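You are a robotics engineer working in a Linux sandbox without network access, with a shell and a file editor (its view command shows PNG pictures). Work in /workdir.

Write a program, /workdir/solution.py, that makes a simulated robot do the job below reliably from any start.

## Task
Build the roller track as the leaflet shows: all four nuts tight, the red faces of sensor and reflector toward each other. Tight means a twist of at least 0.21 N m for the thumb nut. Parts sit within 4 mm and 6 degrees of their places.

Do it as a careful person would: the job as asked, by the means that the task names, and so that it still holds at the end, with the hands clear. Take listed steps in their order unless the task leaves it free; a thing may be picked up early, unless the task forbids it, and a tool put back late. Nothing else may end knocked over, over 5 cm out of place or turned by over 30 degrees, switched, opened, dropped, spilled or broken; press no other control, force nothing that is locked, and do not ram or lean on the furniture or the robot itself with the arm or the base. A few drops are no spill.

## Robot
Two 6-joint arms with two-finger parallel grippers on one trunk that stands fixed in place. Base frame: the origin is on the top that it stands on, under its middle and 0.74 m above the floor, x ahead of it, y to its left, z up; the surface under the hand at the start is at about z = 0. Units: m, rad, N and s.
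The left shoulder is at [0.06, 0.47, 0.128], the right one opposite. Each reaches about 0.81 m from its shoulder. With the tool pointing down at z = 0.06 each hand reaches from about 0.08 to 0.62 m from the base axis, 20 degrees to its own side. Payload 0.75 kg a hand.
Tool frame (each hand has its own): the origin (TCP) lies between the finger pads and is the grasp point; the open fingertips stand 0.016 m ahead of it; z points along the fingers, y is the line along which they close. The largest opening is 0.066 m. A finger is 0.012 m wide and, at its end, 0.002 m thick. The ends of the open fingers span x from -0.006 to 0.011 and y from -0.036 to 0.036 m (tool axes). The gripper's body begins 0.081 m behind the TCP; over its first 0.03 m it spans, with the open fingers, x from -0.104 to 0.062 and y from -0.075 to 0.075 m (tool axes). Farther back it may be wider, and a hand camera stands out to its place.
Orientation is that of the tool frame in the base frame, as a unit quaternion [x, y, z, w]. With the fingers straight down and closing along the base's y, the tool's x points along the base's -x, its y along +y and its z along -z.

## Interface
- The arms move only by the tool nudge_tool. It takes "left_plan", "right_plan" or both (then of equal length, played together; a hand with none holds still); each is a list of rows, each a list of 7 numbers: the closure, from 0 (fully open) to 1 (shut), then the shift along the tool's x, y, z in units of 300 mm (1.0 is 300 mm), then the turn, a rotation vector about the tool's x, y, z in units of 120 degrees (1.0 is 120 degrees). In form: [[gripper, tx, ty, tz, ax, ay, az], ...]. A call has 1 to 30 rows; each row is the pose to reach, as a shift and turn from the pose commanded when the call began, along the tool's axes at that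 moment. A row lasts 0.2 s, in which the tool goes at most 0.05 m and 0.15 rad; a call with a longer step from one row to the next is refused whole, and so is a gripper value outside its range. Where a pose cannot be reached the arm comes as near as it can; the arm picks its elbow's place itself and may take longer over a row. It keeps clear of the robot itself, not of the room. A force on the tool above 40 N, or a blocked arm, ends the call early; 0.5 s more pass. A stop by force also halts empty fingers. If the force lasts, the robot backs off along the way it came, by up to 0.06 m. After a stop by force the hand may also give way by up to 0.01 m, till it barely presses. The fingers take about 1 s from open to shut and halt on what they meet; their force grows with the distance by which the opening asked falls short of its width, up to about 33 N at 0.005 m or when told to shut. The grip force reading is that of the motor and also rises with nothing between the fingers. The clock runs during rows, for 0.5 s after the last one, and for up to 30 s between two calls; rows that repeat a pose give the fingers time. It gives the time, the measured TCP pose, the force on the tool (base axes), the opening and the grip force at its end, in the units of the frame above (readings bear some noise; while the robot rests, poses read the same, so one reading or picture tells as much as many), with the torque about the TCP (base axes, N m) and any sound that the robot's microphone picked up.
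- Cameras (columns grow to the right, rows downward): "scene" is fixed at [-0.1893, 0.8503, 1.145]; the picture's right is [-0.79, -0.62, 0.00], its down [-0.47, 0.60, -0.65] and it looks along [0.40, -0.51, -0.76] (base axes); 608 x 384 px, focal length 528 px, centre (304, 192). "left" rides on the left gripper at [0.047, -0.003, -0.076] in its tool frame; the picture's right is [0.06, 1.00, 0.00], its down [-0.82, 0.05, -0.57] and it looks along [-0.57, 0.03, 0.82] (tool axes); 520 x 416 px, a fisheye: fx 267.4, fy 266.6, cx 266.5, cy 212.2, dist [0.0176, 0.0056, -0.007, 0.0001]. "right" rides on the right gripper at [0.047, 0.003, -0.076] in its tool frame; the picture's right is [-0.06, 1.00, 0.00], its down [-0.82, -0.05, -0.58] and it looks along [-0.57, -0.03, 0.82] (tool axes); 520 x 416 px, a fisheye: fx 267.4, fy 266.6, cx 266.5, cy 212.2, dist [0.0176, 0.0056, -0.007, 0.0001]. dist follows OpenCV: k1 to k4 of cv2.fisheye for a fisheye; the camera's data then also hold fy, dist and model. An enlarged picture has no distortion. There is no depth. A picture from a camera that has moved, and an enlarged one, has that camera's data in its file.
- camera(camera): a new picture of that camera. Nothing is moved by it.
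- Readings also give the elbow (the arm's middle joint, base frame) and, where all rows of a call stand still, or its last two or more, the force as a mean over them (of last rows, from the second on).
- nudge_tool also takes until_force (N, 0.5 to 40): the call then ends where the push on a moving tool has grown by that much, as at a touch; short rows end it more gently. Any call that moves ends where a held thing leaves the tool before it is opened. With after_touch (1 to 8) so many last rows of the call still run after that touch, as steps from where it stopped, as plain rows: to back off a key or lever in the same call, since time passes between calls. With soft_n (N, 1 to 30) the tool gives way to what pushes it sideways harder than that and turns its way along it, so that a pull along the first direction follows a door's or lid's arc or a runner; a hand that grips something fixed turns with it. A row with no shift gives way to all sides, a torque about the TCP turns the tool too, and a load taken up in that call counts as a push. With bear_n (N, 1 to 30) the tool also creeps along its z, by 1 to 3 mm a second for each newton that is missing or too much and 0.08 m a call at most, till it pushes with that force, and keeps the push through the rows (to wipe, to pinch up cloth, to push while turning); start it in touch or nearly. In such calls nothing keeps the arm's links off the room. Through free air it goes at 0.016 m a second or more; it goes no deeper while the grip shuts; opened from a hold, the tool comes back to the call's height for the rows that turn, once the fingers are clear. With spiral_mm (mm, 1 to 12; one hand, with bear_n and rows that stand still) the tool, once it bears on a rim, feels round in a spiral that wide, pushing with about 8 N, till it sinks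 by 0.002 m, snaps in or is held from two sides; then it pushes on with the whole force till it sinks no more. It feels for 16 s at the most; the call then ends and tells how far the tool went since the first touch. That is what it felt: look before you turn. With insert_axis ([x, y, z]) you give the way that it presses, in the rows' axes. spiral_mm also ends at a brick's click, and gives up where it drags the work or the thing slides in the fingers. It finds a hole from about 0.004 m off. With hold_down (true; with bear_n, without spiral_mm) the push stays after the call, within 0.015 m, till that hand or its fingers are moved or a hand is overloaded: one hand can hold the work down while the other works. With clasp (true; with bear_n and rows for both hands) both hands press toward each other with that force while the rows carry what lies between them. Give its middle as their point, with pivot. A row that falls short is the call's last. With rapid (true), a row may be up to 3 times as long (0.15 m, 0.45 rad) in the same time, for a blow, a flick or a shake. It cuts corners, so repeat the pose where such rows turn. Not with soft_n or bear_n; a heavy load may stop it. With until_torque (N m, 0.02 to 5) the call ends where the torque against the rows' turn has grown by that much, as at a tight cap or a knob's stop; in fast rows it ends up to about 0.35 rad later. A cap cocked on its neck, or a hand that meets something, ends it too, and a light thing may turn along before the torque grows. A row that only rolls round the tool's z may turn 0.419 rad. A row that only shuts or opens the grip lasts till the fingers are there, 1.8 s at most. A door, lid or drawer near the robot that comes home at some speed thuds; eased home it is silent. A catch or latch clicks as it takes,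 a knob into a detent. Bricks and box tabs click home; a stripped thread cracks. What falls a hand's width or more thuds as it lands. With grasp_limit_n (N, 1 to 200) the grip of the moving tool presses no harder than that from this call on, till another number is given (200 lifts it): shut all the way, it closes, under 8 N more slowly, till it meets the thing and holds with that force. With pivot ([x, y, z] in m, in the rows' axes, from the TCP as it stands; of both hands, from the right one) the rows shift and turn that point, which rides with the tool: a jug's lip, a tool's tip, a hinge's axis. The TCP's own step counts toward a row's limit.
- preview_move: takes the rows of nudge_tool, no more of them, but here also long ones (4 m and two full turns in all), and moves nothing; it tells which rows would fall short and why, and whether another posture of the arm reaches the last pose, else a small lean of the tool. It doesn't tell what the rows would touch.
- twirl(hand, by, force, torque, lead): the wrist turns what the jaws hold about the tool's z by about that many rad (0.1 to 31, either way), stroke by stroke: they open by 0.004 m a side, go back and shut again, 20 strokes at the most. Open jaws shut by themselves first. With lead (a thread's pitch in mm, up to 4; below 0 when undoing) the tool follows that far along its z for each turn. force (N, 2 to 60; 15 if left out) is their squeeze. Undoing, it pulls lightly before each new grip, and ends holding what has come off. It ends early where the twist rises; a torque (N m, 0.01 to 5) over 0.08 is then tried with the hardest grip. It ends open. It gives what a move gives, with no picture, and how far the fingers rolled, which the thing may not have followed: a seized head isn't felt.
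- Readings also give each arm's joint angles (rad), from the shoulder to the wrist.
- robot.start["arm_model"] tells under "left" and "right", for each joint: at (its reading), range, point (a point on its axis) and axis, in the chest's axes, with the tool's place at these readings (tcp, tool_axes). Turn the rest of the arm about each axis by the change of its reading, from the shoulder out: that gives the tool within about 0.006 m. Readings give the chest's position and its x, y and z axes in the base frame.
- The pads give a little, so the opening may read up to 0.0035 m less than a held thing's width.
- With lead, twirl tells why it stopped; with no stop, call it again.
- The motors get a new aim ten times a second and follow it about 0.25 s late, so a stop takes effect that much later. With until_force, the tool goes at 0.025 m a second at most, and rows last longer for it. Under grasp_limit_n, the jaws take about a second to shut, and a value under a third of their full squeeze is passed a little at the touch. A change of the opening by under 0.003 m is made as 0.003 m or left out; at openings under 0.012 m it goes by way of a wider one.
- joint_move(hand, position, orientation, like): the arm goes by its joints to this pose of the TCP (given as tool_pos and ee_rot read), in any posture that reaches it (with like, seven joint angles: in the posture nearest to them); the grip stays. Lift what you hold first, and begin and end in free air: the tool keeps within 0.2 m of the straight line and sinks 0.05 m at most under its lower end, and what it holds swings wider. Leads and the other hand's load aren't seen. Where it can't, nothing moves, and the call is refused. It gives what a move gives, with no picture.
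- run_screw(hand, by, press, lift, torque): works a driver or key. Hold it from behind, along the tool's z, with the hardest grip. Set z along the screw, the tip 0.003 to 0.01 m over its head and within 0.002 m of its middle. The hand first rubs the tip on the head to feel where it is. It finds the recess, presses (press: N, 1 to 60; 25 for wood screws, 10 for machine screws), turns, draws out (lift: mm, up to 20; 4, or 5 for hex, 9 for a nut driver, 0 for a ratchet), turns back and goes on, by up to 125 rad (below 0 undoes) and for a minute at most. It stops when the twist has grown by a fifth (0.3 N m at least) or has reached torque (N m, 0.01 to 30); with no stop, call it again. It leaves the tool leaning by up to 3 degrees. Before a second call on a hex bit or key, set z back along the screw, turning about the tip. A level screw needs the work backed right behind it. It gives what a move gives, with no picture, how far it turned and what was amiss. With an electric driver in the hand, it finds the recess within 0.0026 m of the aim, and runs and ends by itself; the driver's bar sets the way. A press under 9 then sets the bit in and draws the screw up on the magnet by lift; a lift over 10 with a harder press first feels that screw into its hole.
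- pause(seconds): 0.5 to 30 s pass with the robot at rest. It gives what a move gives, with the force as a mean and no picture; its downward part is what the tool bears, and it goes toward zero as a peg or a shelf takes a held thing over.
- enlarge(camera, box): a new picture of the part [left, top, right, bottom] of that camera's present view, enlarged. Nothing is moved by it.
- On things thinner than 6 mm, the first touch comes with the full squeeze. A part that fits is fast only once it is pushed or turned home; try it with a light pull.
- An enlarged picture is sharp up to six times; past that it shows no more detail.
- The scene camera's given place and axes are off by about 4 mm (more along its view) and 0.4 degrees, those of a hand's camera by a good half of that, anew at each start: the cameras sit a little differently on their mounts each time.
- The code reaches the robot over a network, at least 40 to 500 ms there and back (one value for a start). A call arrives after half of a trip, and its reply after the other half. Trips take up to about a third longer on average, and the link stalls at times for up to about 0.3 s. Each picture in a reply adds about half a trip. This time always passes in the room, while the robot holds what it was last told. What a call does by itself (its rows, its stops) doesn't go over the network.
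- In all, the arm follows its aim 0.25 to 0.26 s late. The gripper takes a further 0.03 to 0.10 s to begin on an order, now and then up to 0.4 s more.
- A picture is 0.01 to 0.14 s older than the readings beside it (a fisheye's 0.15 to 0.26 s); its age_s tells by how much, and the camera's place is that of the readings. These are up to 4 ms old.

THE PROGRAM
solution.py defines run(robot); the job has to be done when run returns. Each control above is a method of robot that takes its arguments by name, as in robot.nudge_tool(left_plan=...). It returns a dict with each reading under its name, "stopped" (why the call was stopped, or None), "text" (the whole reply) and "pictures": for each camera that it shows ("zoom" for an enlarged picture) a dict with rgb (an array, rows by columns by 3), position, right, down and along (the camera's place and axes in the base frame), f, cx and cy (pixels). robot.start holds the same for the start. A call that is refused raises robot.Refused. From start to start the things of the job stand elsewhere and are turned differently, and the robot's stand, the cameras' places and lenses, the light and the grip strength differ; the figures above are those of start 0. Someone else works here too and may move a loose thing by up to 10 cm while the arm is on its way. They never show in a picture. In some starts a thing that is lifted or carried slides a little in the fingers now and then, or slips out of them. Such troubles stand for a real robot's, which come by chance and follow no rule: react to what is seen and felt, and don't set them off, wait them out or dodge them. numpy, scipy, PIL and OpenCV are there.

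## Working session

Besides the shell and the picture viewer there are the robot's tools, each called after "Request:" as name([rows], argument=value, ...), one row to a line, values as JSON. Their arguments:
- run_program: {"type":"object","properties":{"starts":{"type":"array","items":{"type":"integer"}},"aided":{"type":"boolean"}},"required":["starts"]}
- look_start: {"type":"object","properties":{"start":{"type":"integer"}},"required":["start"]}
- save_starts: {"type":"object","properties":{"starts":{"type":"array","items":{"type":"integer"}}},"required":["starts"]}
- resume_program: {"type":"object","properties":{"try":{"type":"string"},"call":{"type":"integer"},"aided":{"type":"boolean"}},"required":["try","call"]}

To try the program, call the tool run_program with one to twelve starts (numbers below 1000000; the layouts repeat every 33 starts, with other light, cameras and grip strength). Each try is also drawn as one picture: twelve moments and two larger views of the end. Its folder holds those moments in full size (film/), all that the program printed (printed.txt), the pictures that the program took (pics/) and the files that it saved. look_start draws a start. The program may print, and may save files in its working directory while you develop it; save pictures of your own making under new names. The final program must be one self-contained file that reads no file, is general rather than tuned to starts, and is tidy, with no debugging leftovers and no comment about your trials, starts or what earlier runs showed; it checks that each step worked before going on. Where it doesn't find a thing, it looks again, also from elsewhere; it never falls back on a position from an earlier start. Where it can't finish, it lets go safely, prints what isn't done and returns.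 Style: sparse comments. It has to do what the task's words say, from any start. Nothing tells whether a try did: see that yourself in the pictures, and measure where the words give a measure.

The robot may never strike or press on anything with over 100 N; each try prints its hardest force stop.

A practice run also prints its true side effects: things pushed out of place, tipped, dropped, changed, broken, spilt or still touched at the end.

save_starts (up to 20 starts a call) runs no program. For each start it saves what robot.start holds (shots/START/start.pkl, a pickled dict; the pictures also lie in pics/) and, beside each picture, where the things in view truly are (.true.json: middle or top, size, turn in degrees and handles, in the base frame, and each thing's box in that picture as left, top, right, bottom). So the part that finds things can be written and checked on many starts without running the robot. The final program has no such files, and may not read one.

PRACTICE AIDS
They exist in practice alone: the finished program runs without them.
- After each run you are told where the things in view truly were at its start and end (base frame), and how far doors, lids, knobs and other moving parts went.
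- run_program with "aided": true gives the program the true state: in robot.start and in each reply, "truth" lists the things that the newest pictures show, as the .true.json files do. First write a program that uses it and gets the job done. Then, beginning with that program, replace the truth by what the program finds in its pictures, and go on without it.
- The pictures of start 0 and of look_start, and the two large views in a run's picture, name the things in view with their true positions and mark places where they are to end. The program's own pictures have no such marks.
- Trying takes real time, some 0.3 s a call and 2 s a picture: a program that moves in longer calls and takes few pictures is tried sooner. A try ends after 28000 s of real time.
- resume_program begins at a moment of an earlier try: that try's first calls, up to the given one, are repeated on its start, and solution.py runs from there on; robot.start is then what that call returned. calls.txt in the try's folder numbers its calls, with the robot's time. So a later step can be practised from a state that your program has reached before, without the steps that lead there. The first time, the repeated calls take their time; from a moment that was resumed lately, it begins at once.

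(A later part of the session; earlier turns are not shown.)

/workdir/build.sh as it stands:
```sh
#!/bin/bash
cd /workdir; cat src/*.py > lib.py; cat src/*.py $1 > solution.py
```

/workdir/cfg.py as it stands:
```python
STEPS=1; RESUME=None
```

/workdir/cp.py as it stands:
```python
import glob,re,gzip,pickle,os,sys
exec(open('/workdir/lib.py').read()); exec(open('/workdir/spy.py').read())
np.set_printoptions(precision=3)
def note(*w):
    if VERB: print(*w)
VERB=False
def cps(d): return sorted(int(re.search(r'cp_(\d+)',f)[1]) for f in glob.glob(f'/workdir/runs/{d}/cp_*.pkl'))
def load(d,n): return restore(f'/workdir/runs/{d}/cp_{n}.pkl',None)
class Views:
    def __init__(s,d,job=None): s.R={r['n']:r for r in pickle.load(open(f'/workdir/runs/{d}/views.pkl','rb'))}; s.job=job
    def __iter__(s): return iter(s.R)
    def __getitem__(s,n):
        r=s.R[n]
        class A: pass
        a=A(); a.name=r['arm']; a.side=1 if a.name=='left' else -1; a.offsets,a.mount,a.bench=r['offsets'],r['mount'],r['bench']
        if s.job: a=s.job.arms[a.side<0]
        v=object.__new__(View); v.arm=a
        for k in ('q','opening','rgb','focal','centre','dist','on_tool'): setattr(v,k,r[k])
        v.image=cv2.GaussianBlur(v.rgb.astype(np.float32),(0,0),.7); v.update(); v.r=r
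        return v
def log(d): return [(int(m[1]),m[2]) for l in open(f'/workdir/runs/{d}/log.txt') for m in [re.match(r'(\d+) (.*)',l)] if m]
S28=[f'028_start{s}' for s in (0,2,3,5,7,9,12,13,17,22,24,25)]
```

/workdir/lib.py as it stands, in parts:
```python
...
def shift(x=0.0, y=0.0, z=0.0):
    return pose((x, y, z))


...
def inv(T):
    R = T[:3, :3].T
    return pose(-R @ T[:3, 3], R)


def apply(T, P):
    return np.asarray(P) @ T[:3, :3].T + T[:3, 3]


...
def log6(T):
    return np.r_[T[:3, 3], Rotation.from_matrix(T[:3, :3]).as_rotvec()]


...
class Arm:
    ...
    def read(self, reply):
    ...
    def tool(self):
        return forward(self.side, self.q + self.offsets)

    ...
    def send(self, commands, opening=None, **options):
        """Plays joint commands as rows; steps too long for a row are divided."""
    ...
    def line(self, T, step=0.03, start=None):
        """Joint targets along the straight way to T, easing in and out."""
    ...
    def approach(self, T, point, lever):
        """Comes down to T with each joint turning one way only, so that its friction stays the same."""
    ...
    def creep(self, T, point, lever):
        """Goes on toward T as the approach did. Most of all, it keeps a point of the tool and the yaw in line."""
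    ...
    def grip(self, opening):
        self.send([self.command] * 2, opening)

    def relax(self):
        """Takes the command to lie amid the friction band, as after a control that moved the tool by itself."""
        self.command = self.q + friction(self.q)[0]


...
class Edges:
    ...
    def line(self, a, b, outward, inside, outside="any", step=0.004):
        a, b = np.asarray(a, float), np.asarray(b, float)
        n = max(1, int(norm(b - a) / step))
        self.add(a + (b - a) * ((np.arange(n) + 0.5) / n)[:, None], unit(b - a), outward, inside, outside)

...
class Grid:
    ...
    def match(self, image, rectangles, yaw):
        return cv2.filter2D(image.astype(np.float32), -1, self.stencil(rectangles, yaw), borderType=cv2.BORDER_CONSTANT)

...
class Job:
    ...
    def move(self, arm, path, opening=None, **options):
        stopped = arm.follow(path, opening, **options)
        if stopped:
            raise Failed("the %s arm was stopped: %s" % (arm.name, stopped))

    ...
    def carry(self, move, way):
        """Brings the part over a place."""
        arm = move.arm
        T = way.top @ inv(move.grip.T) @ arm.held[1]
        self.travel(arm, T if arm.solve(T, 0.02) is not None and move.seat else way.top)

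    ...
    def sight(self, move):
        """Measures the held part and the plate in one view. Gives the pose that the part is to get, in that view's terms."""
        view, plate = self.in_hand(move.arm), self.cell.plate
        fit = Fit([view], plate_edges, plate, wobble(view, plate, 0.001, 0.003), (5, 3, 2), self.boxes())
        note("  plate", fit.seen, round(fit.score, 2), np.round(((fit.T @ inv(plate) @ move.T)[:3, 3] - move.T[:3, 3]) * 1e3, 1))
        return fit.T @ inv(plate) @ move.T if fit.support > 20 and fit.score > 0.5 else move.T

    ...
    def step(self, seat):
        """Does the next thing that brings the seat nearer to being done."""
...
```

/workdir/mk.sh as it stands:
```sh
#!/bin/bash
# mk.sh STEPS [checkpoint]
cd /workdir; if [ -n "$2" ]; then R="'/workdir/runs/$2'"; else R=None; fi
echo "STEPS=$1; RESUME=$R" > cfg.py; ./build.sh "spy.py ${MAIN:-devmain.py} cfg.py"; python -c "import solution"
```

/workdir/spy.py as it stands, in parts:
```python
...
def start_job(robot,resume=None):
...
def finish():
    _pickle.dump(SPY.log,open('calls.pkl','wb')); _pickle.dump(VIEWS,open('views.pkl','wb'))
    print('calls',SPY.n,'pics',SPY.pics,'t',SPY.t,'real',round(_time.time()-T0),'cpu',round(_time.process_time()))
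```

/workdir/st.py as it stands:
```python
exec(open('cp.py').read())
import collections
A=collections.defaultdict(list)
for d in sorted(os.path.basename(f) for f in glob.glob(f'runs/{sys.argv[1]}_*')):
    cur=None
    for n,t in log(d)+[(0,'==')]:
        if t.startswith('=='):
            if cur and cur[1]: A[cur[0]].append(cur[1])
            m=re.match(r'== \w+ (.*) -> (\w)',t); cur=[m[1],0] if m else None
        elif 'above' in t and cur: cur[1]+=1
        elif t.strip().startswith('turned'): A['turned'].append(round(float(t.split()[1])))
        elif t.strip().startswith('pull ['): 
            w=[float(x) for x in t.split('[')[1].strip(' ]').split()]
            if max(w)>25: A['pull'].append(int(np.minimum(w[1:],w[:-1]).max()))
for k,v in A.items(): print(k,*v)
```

View /workdir/v/a.png

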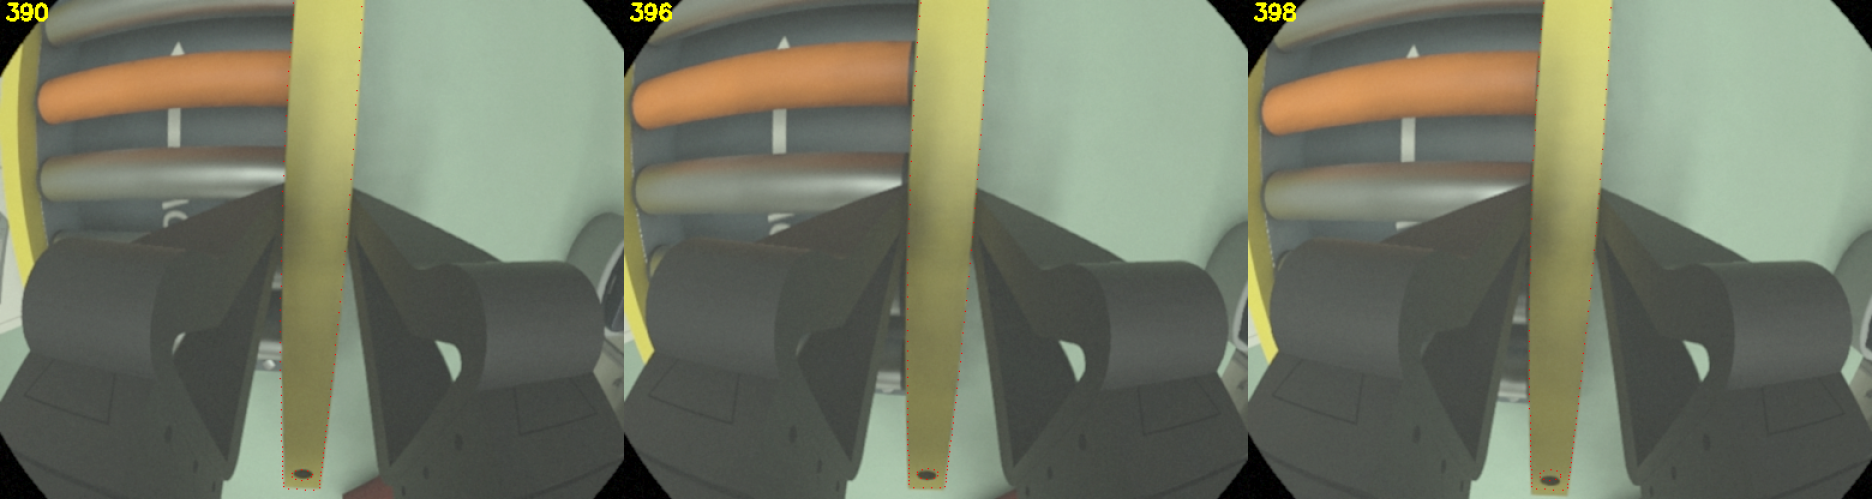

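```bash
cd /workdir; cat > st2.py <<'EOF'
exec(open('cp.py').read())
least=int(sys.argv[2]); only=sys.argv[3] if len(sys.argv)>3 else ''
for d in sorted(os.path.basename(f) for f in glob.glob(f'runs/{sys.argv[1]}_*')):
    cur=None
    for n,t in log(d)+[(0,'==')]:
        if t.startswith('=='):
            if cur and len(cur[1])>=least and 'brake' not in cur[0] and only in cur[0]:
                print(d[9:],cur[0],' '.join('(%.1f,%.1f/%.1f z%.0f)'%(a[0][0],a[0][1],a[0][4],max(a[0][2],a[0][5])) for a in cur[1][-11:] if a),'END',np.round(cur[1][-1][-1][[0,1,4]],1) if cur[1][-1] else '')
            cur=[t[3:],[]]
        elif 'above' in t and cur: cur[1].append([])
        elif 'level' in t and cur: cur[1][-1].append(np.array(t.split('[')[1].split(']')[0].split(),float))
EOF
python st2.py 028 4; python st2.py 028 1 strip | sed 's/(.*END//' | cut -c1-70
```

```text
17 left rail -> far rail 0.4 tilt 8 (0.0,1.1/1.6 z10) (1.2,-0.6/-0.4 z6) (1.0,1.0/-0.0 z7) (-0.0,-0.6/-0.9 z1) END [-0.  -0.5 -0.5]
22 left roller -> roller 3 0.4 tilt 0 (-0.6,0.7/-0.6 z7) (-1.1,-0.8/-0.9 z6) (0.6,-2.1/-2.7 z6) (-0.1,0.4/1.5 z4) END [ 0.4 -0.5  0.2]
22 left strip -> far strip 0.1 tilt 8 (-0.4,-0.3/0.9 z5) (-0.0,1.8/0.3 z6) (2.2,2.3/1.0 z6) (0.8,-0.1/-0.7 z6) (1.5,0.9/0.4 z6) (-1.6,-1.0/-0.1 z2) END [-0.7 -0.6 -0.8]
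22 right sensor -> sensor 0.4 tilt 8 (1.8,-0.8/-0.7 z5) (1.5,-0.6/-0.5 z5) (0.3,-1.3/-1.2 z5) (-0.3,0.7/0.7 z5) (1.2,-0.6/-0.5 z5) (-0.3,-0.6/-0.7 z8) (1.6,-0.5/-0.7 z4) (-0.4,-0.6/-0.5 z8) (1.6,-0.6/-0.8 z3) END [ 1.3 -0.6 -0.7]
22 left reflector -> reflector 0.8 tilt 16 (0.7,-0.5/-0.4 z6) (-0.2,1.6/0.7 z5) (2.4,0.7/0.7 z6) (0.3,0.9/1.1 z8) (2.3,-0.0/0.2 z5) (0.4,-0.8/-0.7 z5) (0.5,0.7/0.8 z5) (-1.2,1.6/1.5 z4) END [-1.7  0.7  0.8]
25 left strip -> far strip 3.8 tilt 25 (0.0,1.2/0.9 z5) (0.3,0.8/0.5 z6) (1.8,-0.0/-0.7 z6) (1.6,0.7/0.1 z7) (2.3,0.7/0.9 z7) (-1.2,-0.4/-1.0 z4) END [-1.2 -0.4 -0.7]
25 left strip -> near strip 2.4 tilt 16 (-2.2,1.7/2.3 z4) (-1.7,-0.2/-0.7 z4) (-0.6,-0.6/-1.2 z4) (-1.1,-1.4/-2.7 z4) (2.1,0.6/0.7 z4) (-2.6,0.4/1.1 z4) (2.6,2.0/-0.2 z2) (-0.8,-1.9/-0.5 z3) (1.9,-1.2/0.4 z3) (-0.8,1.8/3.0 z4) (-0.2,0.1/0.9 z4) END [-1.  -0.2  0.7]
25 left strip -> near strip 2.2 tilt 16 (-1.6,-1.9/-1.3 z4) (-0.2,0.5/0.9 z4) (-1.2,1.2/0.9 z4) (-1.5,-0.0/0.2 z4) (0.2,-1.3/-1.2 z4) (-1.8,0.0/-0.6 z4) (-1.6,0.8/1.5 z4) (-1.1,-0.9/-0.0 z4) (-1.3,-2.0/-0.9 z4) (2.9,-0.5/-0.0 z4) END [ 3.4 -0.4 -1.4]
22 left strip -> far strip 0.1 tilt 8  [-0.7 -0.6 -0.8]
22 left strip -> near strip 0.0 tilt 0  [-0.1 -0.4 -0.2]
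25 left strip -> far strip 3.8 tilt 25  [-1.2 -0.4 -0.7]
25 left strip -> near strip 2.4 tilt 16  [-1.  -0.2  0.7]
25 left strip -> near strip 2.2 tilt 16  [ 3.4 -0.4 -1.4]
3 left strip -> far strip 3.5 tilt 25  [0.5 0.6 0.6]
3 left strip -> near strip 0.7 tilt 16  [-1.   0.3  0.9]
7 right strip -> far strip 0.0 tilt 0  [-0.5 -0.8 -0.3]
7 right strip -> near strip 0.0 tilt 0  [-0.5 -0.4 -0.2]
9 right strip -> far strip 5.1 tilt 4  [-2.  -0.1 -0.1]
9 right strip -> near strip 0.0 tilt 0  [-0.2 -0.3  0. ]
```

```bash
cd /workdir; ls runs/028_start25 | grep cp_ | tr '\n' ' '; cat > exp9.py <<'EOF'

def run(robot):
    import traceback
    job=start_job(robot,RESUME)
    def insert(self,move):
        arm,part=move.arm,move.part
        self.carry(move,move.put)
        depth=move.seat.mouth-move.T[2,3]; ends=np.outer([1,-1],[.9*part.high[0],0,0])
        for x,y in ((0,0),(-2.5,0),(0,2.5),(2.5,-2),(0,0)):
            self.move(arm,arm.line(shift(z=depth+.02)@move.T@arm.held[1]),free=False,rest=2)
            goal=self.sight(move)
            target=lambda z:(shift(z=z)@goal@shift(x/1e3,y/1e3)@arm.held[1],inv(arm.held[1])[:3,3],max(.03,part.high[0]))
            where=lambda:np.round((apply(inv(shift(z=depth)@goal)@arm.tool@inv(arm.held[1]),ends)-ends).ravel()*1e3,1)
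            arm.approach(*target(depth+.003)); arm.creep(*target(depth-.005)); a=where(); t=SPY.t
            arm.send([arm.command]*2,bear_n=6,spiral_mm=4,insert_axis=(-arm.tool[2,:3]).tolist()); arm.relax()
            text=SPY.log[-1][3]['text']; b=where(); self.sight(move)
            note('SP',part.kind,x,y,a,b,round(SPY.t-t),arm.force,np.round(log6(move.grip.T@inv(arm.held[1]))*1e3))
            note('TX',[l for l in text.split('\n') if not re.match('(left|right)_|chest|time_s',l)])
            self.move(arm,arm.line(shift(z=depth+.012-b[2::3].min()/1e3-depth)@arm.tool,.01),free=False)
        old(self,move)
    import re
    old=Job.insert; Job.insert=insert
    try:
        for name in ('near strip','reflector','end stop'):
            seat=next(s for s in job.seats if s.name==name)
            while not seat.done: job.step(seat)
    except Exception as e: note(traceback.format_exc()[-700:]); print(repr(e))
    finish()
EOF
MAIN=exp9.py ./mk.sh 1 028_start25/cp_377.pkl
```

```text
cp_1001.pkl cp_1041.pkl cp_1106.pkl cp_1142.pkl cp_1256.pkl cp_1294.pkl cp_130.pkl cp_1364.pkl cp_1374.pkl cp_1399.pkl cp_1433.pkl cp_1453.pkl cp_1458.pkl cp_1499.pkl cp_1518.pkl cp_160.pkl cp_163.pkl cp_196.pkl cp_224.pkl cp_251.pkl cp_280.pkl cp_307.pkl cp_377.pkl cp_55.pkl cp_558.pkl cp_701.pkl cp_720.pkl cp_73.pkl cp_747.pkl cp_92.pkl 
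```

```bash
cd /workdir && wc -l src/*.py && cat mk.sh build.sh
```

```text
  277 src/a_base.py
  317 src/b_vision.py
  110 src/c_calib.py
  108 src/d_parts.py
  233 src/e_find.py
  357 src/f_plan.py
  483 src/g_job.py
 1885 total
#!/bin/bash
# mk.sh STEPS [checkpoint]
cd /workdir; if [ -n "$2" ]; then R="'/workdir/runs/$2'"; else R=None; fi
echo "STEPS=$1; RESUME=$R" > cfg.py; ./build.sh "spy.py ${MAIN:-devmain.py} cfg.py"; python -c "import solution"
#!/bin/bash
cd /workdir; cat src/*.py > lib.py; cat src/*.py $1 > solution.py
```

Request:
resume_program(try="028_start25", call=377)

```text
start 25: the program ran to its end; ended at 1253 s after 285 calls; force stops 0; side effects: none; picture: runs/029_start25/film.png
truly, at the start (base frame, m): slotted rail middle [0.386, 0.154, 0.02], turned -2.0 degrees; guide strip middle [0.38, 0.249, 0.008], turned 0.0 degrees; slotted rail middle [0.373, 0.2, 0.02], turned 2.0 degrees; guide strip middle [0.624, 0.282, 0.008], turned -74.0 degrees; plain roller middle [0.185, -0.245, 0.014], turned 46.0 degrees; plain roller middle [0.333, -0.524, 0.024], turned -90.0 degrees; plain roller middle [0.392, -0.061, 0.026], turned -161.0 degrees; brake roller middle [0.333, -0.38, 0.024], turned -90.0 degrees; plain roller middle [0.333, -0.428, 0.024], turned -90.0 degrees; light sensor middle [0.399, 0.303, 0.038], turned 175.0 degrees; reflector middle [0.541, 0.349, 0.038], turned -122.0 degrees; end stop middle [0.172, 0.283, 0.031], turned 140.0 degrees; thumb nut middle [0.582, -0.577, 0.009], turned -143.0 degrees; thumb nut middle [0.545, -0.43, 0.009], turned -96.0 degrees; thumb nut middle [0.484, -0.491, 0.009], turned -108.0 degrees; thumb nut middle [0.35, -0.598, 0.009], turned -178.0 degrees
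truly, at the end (base frame, m): slotted rail middle [0.438, -0.053, 0.032], turned -90.0 degrees; guide strip middle [0.438, -0.052, 0.06], turned -90.0 degrees; slotted rail middle [0.262, -0.053, 0.032], turned 90.0 degrees; guide strip middle [0.262, -0.052, 0.06], turned -90.0 degrees; plain roller middle [0.352, -0.053, 0.042], turned -90.0 degrees; plain roller middle [0.35, -0.005, 0.042], turned -90.0 degrees; plain roller middle [0.35, 0.043, 0.042], turned 90.0 degrees; brake roller middle [0.349, -0.1, 0.042], turned -90.0 degrees; plain roller middle [0.35, -0.149, 0.042], turned -90.0 degrees; light sensor middle [0.399, 0.303, 0.038], turned 175.0 degrees; reflector middle [0.262, -0.231, 0.05], turned -90.0 degrees; end stop middle [0.139, 0.298, 0.01], turned -36.0 degrees; thumb nut middle [0.582, -0.577, 0.009], turned -143.0 degrees; thumb nut middle [0.545, -0.43, 0.009], turned -96.0 degrees; thumb nut middle [0.484, -0.491, 0.009], turned -108.0 degrees; thumb nut middle [0.35, -0.598, 0.009], turned -178.0 degrees
Failed('the left arm was stopped: stopped in row 5 (left hand): the held thing left the tool; the commanded pose is now the measured one')
calls 662 pics 72 t 1253.2 real 900 cpu 43
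```

```bash
cd /workdir && grep -E "SP|TX" runs/029_start25/log.txt | cut -c1-420; cat exp9.py
```

```text
397 SP strip 0 0 [-0.4 -0.1 -3.6 -0.4 -0.  -2.1] [  2.9   3.8 -12.7   3.    0.2  -5.8] 9 [-0.7  2.1  0.5] [  0.   0.  -0.   0. -73.  -2.]
397 TX ["left joints allow a turn about the tool's z of: [5.585, -0.349]", 'the left tool went since the first touch: [-0.0027, 0.0044, -0.0053]', 'stopped in row 2 (left hand): it sank and bears again, or is held from two sides; the commanded pose is now the measured one']
407 SP strip -2.5 0 [-2.7  0.2 -4.5 -2.7 -0.9 -3.1] [-3.6  9.6 -7.4 -3.2 -3.7 -1.2] 18 [-4.  12.4  7.7] [  1.   0.  -0.   0. -99. -13.]
407 TX ["left joints allow a turn about the tool's z of: [5.585, -0.349]", 'the left tool went since the first touch: [-0.0044, 0.0004, -0.0003]']
417 SP strip 0 2.5 [-4.7  5.9 -4.9 -4.7  8.9 -2.6] [ -5.4  23.8 -42.   -5.1  17.2 -30.9] 13 [-1.9  3.6 -1.9] [  0.   0.  -0.   0. -72.  -6.]
417 TX ["left joints allow a turn about the tool's z of: [5.585, -0.349]", 'the left tool went since the first touch: [-0.0138, 0.0001, -0.0332]', 'stopped in row 2 (left hand): it sank and bears again, or is held from two sides; the commanded pose is now the measured one']
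427 SP strip 2.5 -2 [ 1.7 -2.2 -3.7  1.7 -1.3 -2.7] [  4.1   0.4 -32.7   4.2  -0.7 -27.5] 8 [ 1.2 -0.9  1.9] [  0.   0.   0.  -0. -83.  -8.]
427 TX ["left joints allow a turn about the tool's z of: [5.585, -0.524]", 'the left tool went since the first touch: [-0.0025, 0.0028, -0.0255]', 'stopped in row 2 (left hand): it sank and bears again, or is held from two sides; the commanded pose is now the measured one']
437 SP strip 0 0 [-0.4  0.6 -4.1 -0.4 -0.  -3.1] [  3.4   0.2 -31.    3.4  -1.3 -25.6] 16 [ 0.6 -0.8  3.4] [  -1.    0.    1.   -3. -124.  -10.]
437 TX ["left joints allow a turn about the tool's z of: [5.585, -0.524]", 'the left tool went since the first touch: [0.0004, 0.0044, -0.0242]', 'stopped in row 2 (left hand): it sank and bears again, or is held from two sides; the commanded pose is now the measured one']
592 SP reflector 0 0 [-0.1  0.6 -3.7 -0.1  0.5 -3.7] [ -1.    0.8 -13.7  -1.    0.  -12.8] 18 [ 0.1 15.2  6.1] [-0.  0. -1. -0. -3. -4.]
592 TX ["right joints allow a turn about the tool's z of: [0.698, -5.411]", 'the right tool went since the first touch: [0.0004, -0.0007, 0.0]']
602 SP reflector -2.5 0 [-3.2  0.8 -0.6 -3.2  0.7 -0.6] [ -0.5   0.2 -13.4  -0.5  -0.1 -13.2] 8 [-1.7 -3.   0.6] [-4. -0. -1. -5. 65. -2.]
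602 TX ["right joints allow a turn about the tool's z of: [0.524, -5.411]", 'the right tool went since the first touch: [-0.0007, -0.0035, -0.0128]', 'stopped in row 2 (right hand): it sank and bears again, or is held from two sides; the commanded pose is now the measured one']
612 SP reflector 0 2.5 [-1.1  3.  -0.3 -1.1  2.9 -0.2] [ -1.6   0.  -13.1  -1.6   0.3 -13.2] 9 [-2.8 -3.1  0.7] [-3. -0. -1. -8. 51. -1.]
612 TX ["right joints allow a turn about the tool's z of: [0.524, -5.411]", 'the right tool went since the first touch: [-0.0039, 0.0009, -0.0129]', 'stopped in row 2 (right hand): it sank and bears again, or is held from two sides; the commanded pose is now the measured one']
622 SP reflector 2.5 -2 [ 1.4 -1.6 -0.8  1.4 -1.5 -0.6] [ -0.4  -0.3 -13.7  -0.4  -0.4 -13.5] 4 [-1.6 -3.  -0.2] [-3.  0. -1. -4. 42. -2.]
622 TX ["right joints allow a turn about the tool's z of: [0.524, -5.411]", 'the right tool went since the first touch: [0.0009, 0.0018, -0.0128]', 'stopped in row 2 (right hand): it sank and bears again, or is held from two sides; the commanded pose is now the measured one']
632 SP reflector 0 0 [-0.3 -0.1 -5.3 -0.3 -0.1 -5.2] [ -1.7  -0.3 -13.2  -1.7  -0.1 -13.5] 18 [ 0.7 -2.2  8.3] [-3.  0. -1. -9. 42. -2.]
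632 TX ["right joints allow a turn about the tool's z of: [0.524, -5.411]", 'the right tool went since the first touch: [-0.0003, 0.0015, 0.0001]']

def run(robot):
    import traceback
    job=start_job(robot,RESUME)
    def insert(self,move):
        arm,part=move.arm,move.part
        self.carry(move,move.put)
        depth=move.seat.mouth-move.T[2,3]; ends=np.outer([1,-1],[.9*part.high[0],0,0])
        for x,y in ((0,0),(-2.5,0),(0,2.5),(2.5,-2),(0,0)):
            self.move(arm,arm.line(shift(z=depth+.02)@move.T@arm.held[1]),free=False,rest=2)
            goal=self.sight(move)
            target=lambda z:(shift(z=z)@goal@shift(x/1e3,y/1e3)@arm.held[1],inv(arm.held[1])[:3,3],max(.03,part.high[0]))
            where=lambda:np.round((apply(inv(shift(z=depth)@goal)@arm.tool@inv(arm.held[1]),ends)-ends).ravel()*1e3,1)
            arm.approach(*target(depth+.003)); arm.creep(*target(depth-.005)); a=where(); t=SPY.t
            arm.send([arm.command]*2,bear_n=6,spiral_mm=4,insert_axis=(-arm.tool[2,:3]).tolist()); arm.relax()
            text=SPY.log[-1][3]['text']; b=where(); self.sight(move)
            note('SP',part.kind,x,y,a,b,round(SPY.t-t),arm.force,np.round(log6(move.grip.T@inv(arm.held[1]))*1e3))
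            note('TX',[l for l in text.split('\n') if not re.match('(left|right)_|chest|time_s',l)])
            self.move(arm,arm.line(shift(z=depth+.012-b[2::3].min()/1e3-depth)@arm.tool,.01),free=False)
        old(self,move)
    import re
    old=Job.insert; Job.insert=insert
    try:
        for name in ('near strip','reflector','end stop'):
            seat=next(s for s in job.seats if s.name==name)
            while not seat.done: job.step(seat)
    except Exception as e: note(traceback.format_exc()[-700:]); print(repr(e))
    finish()
```

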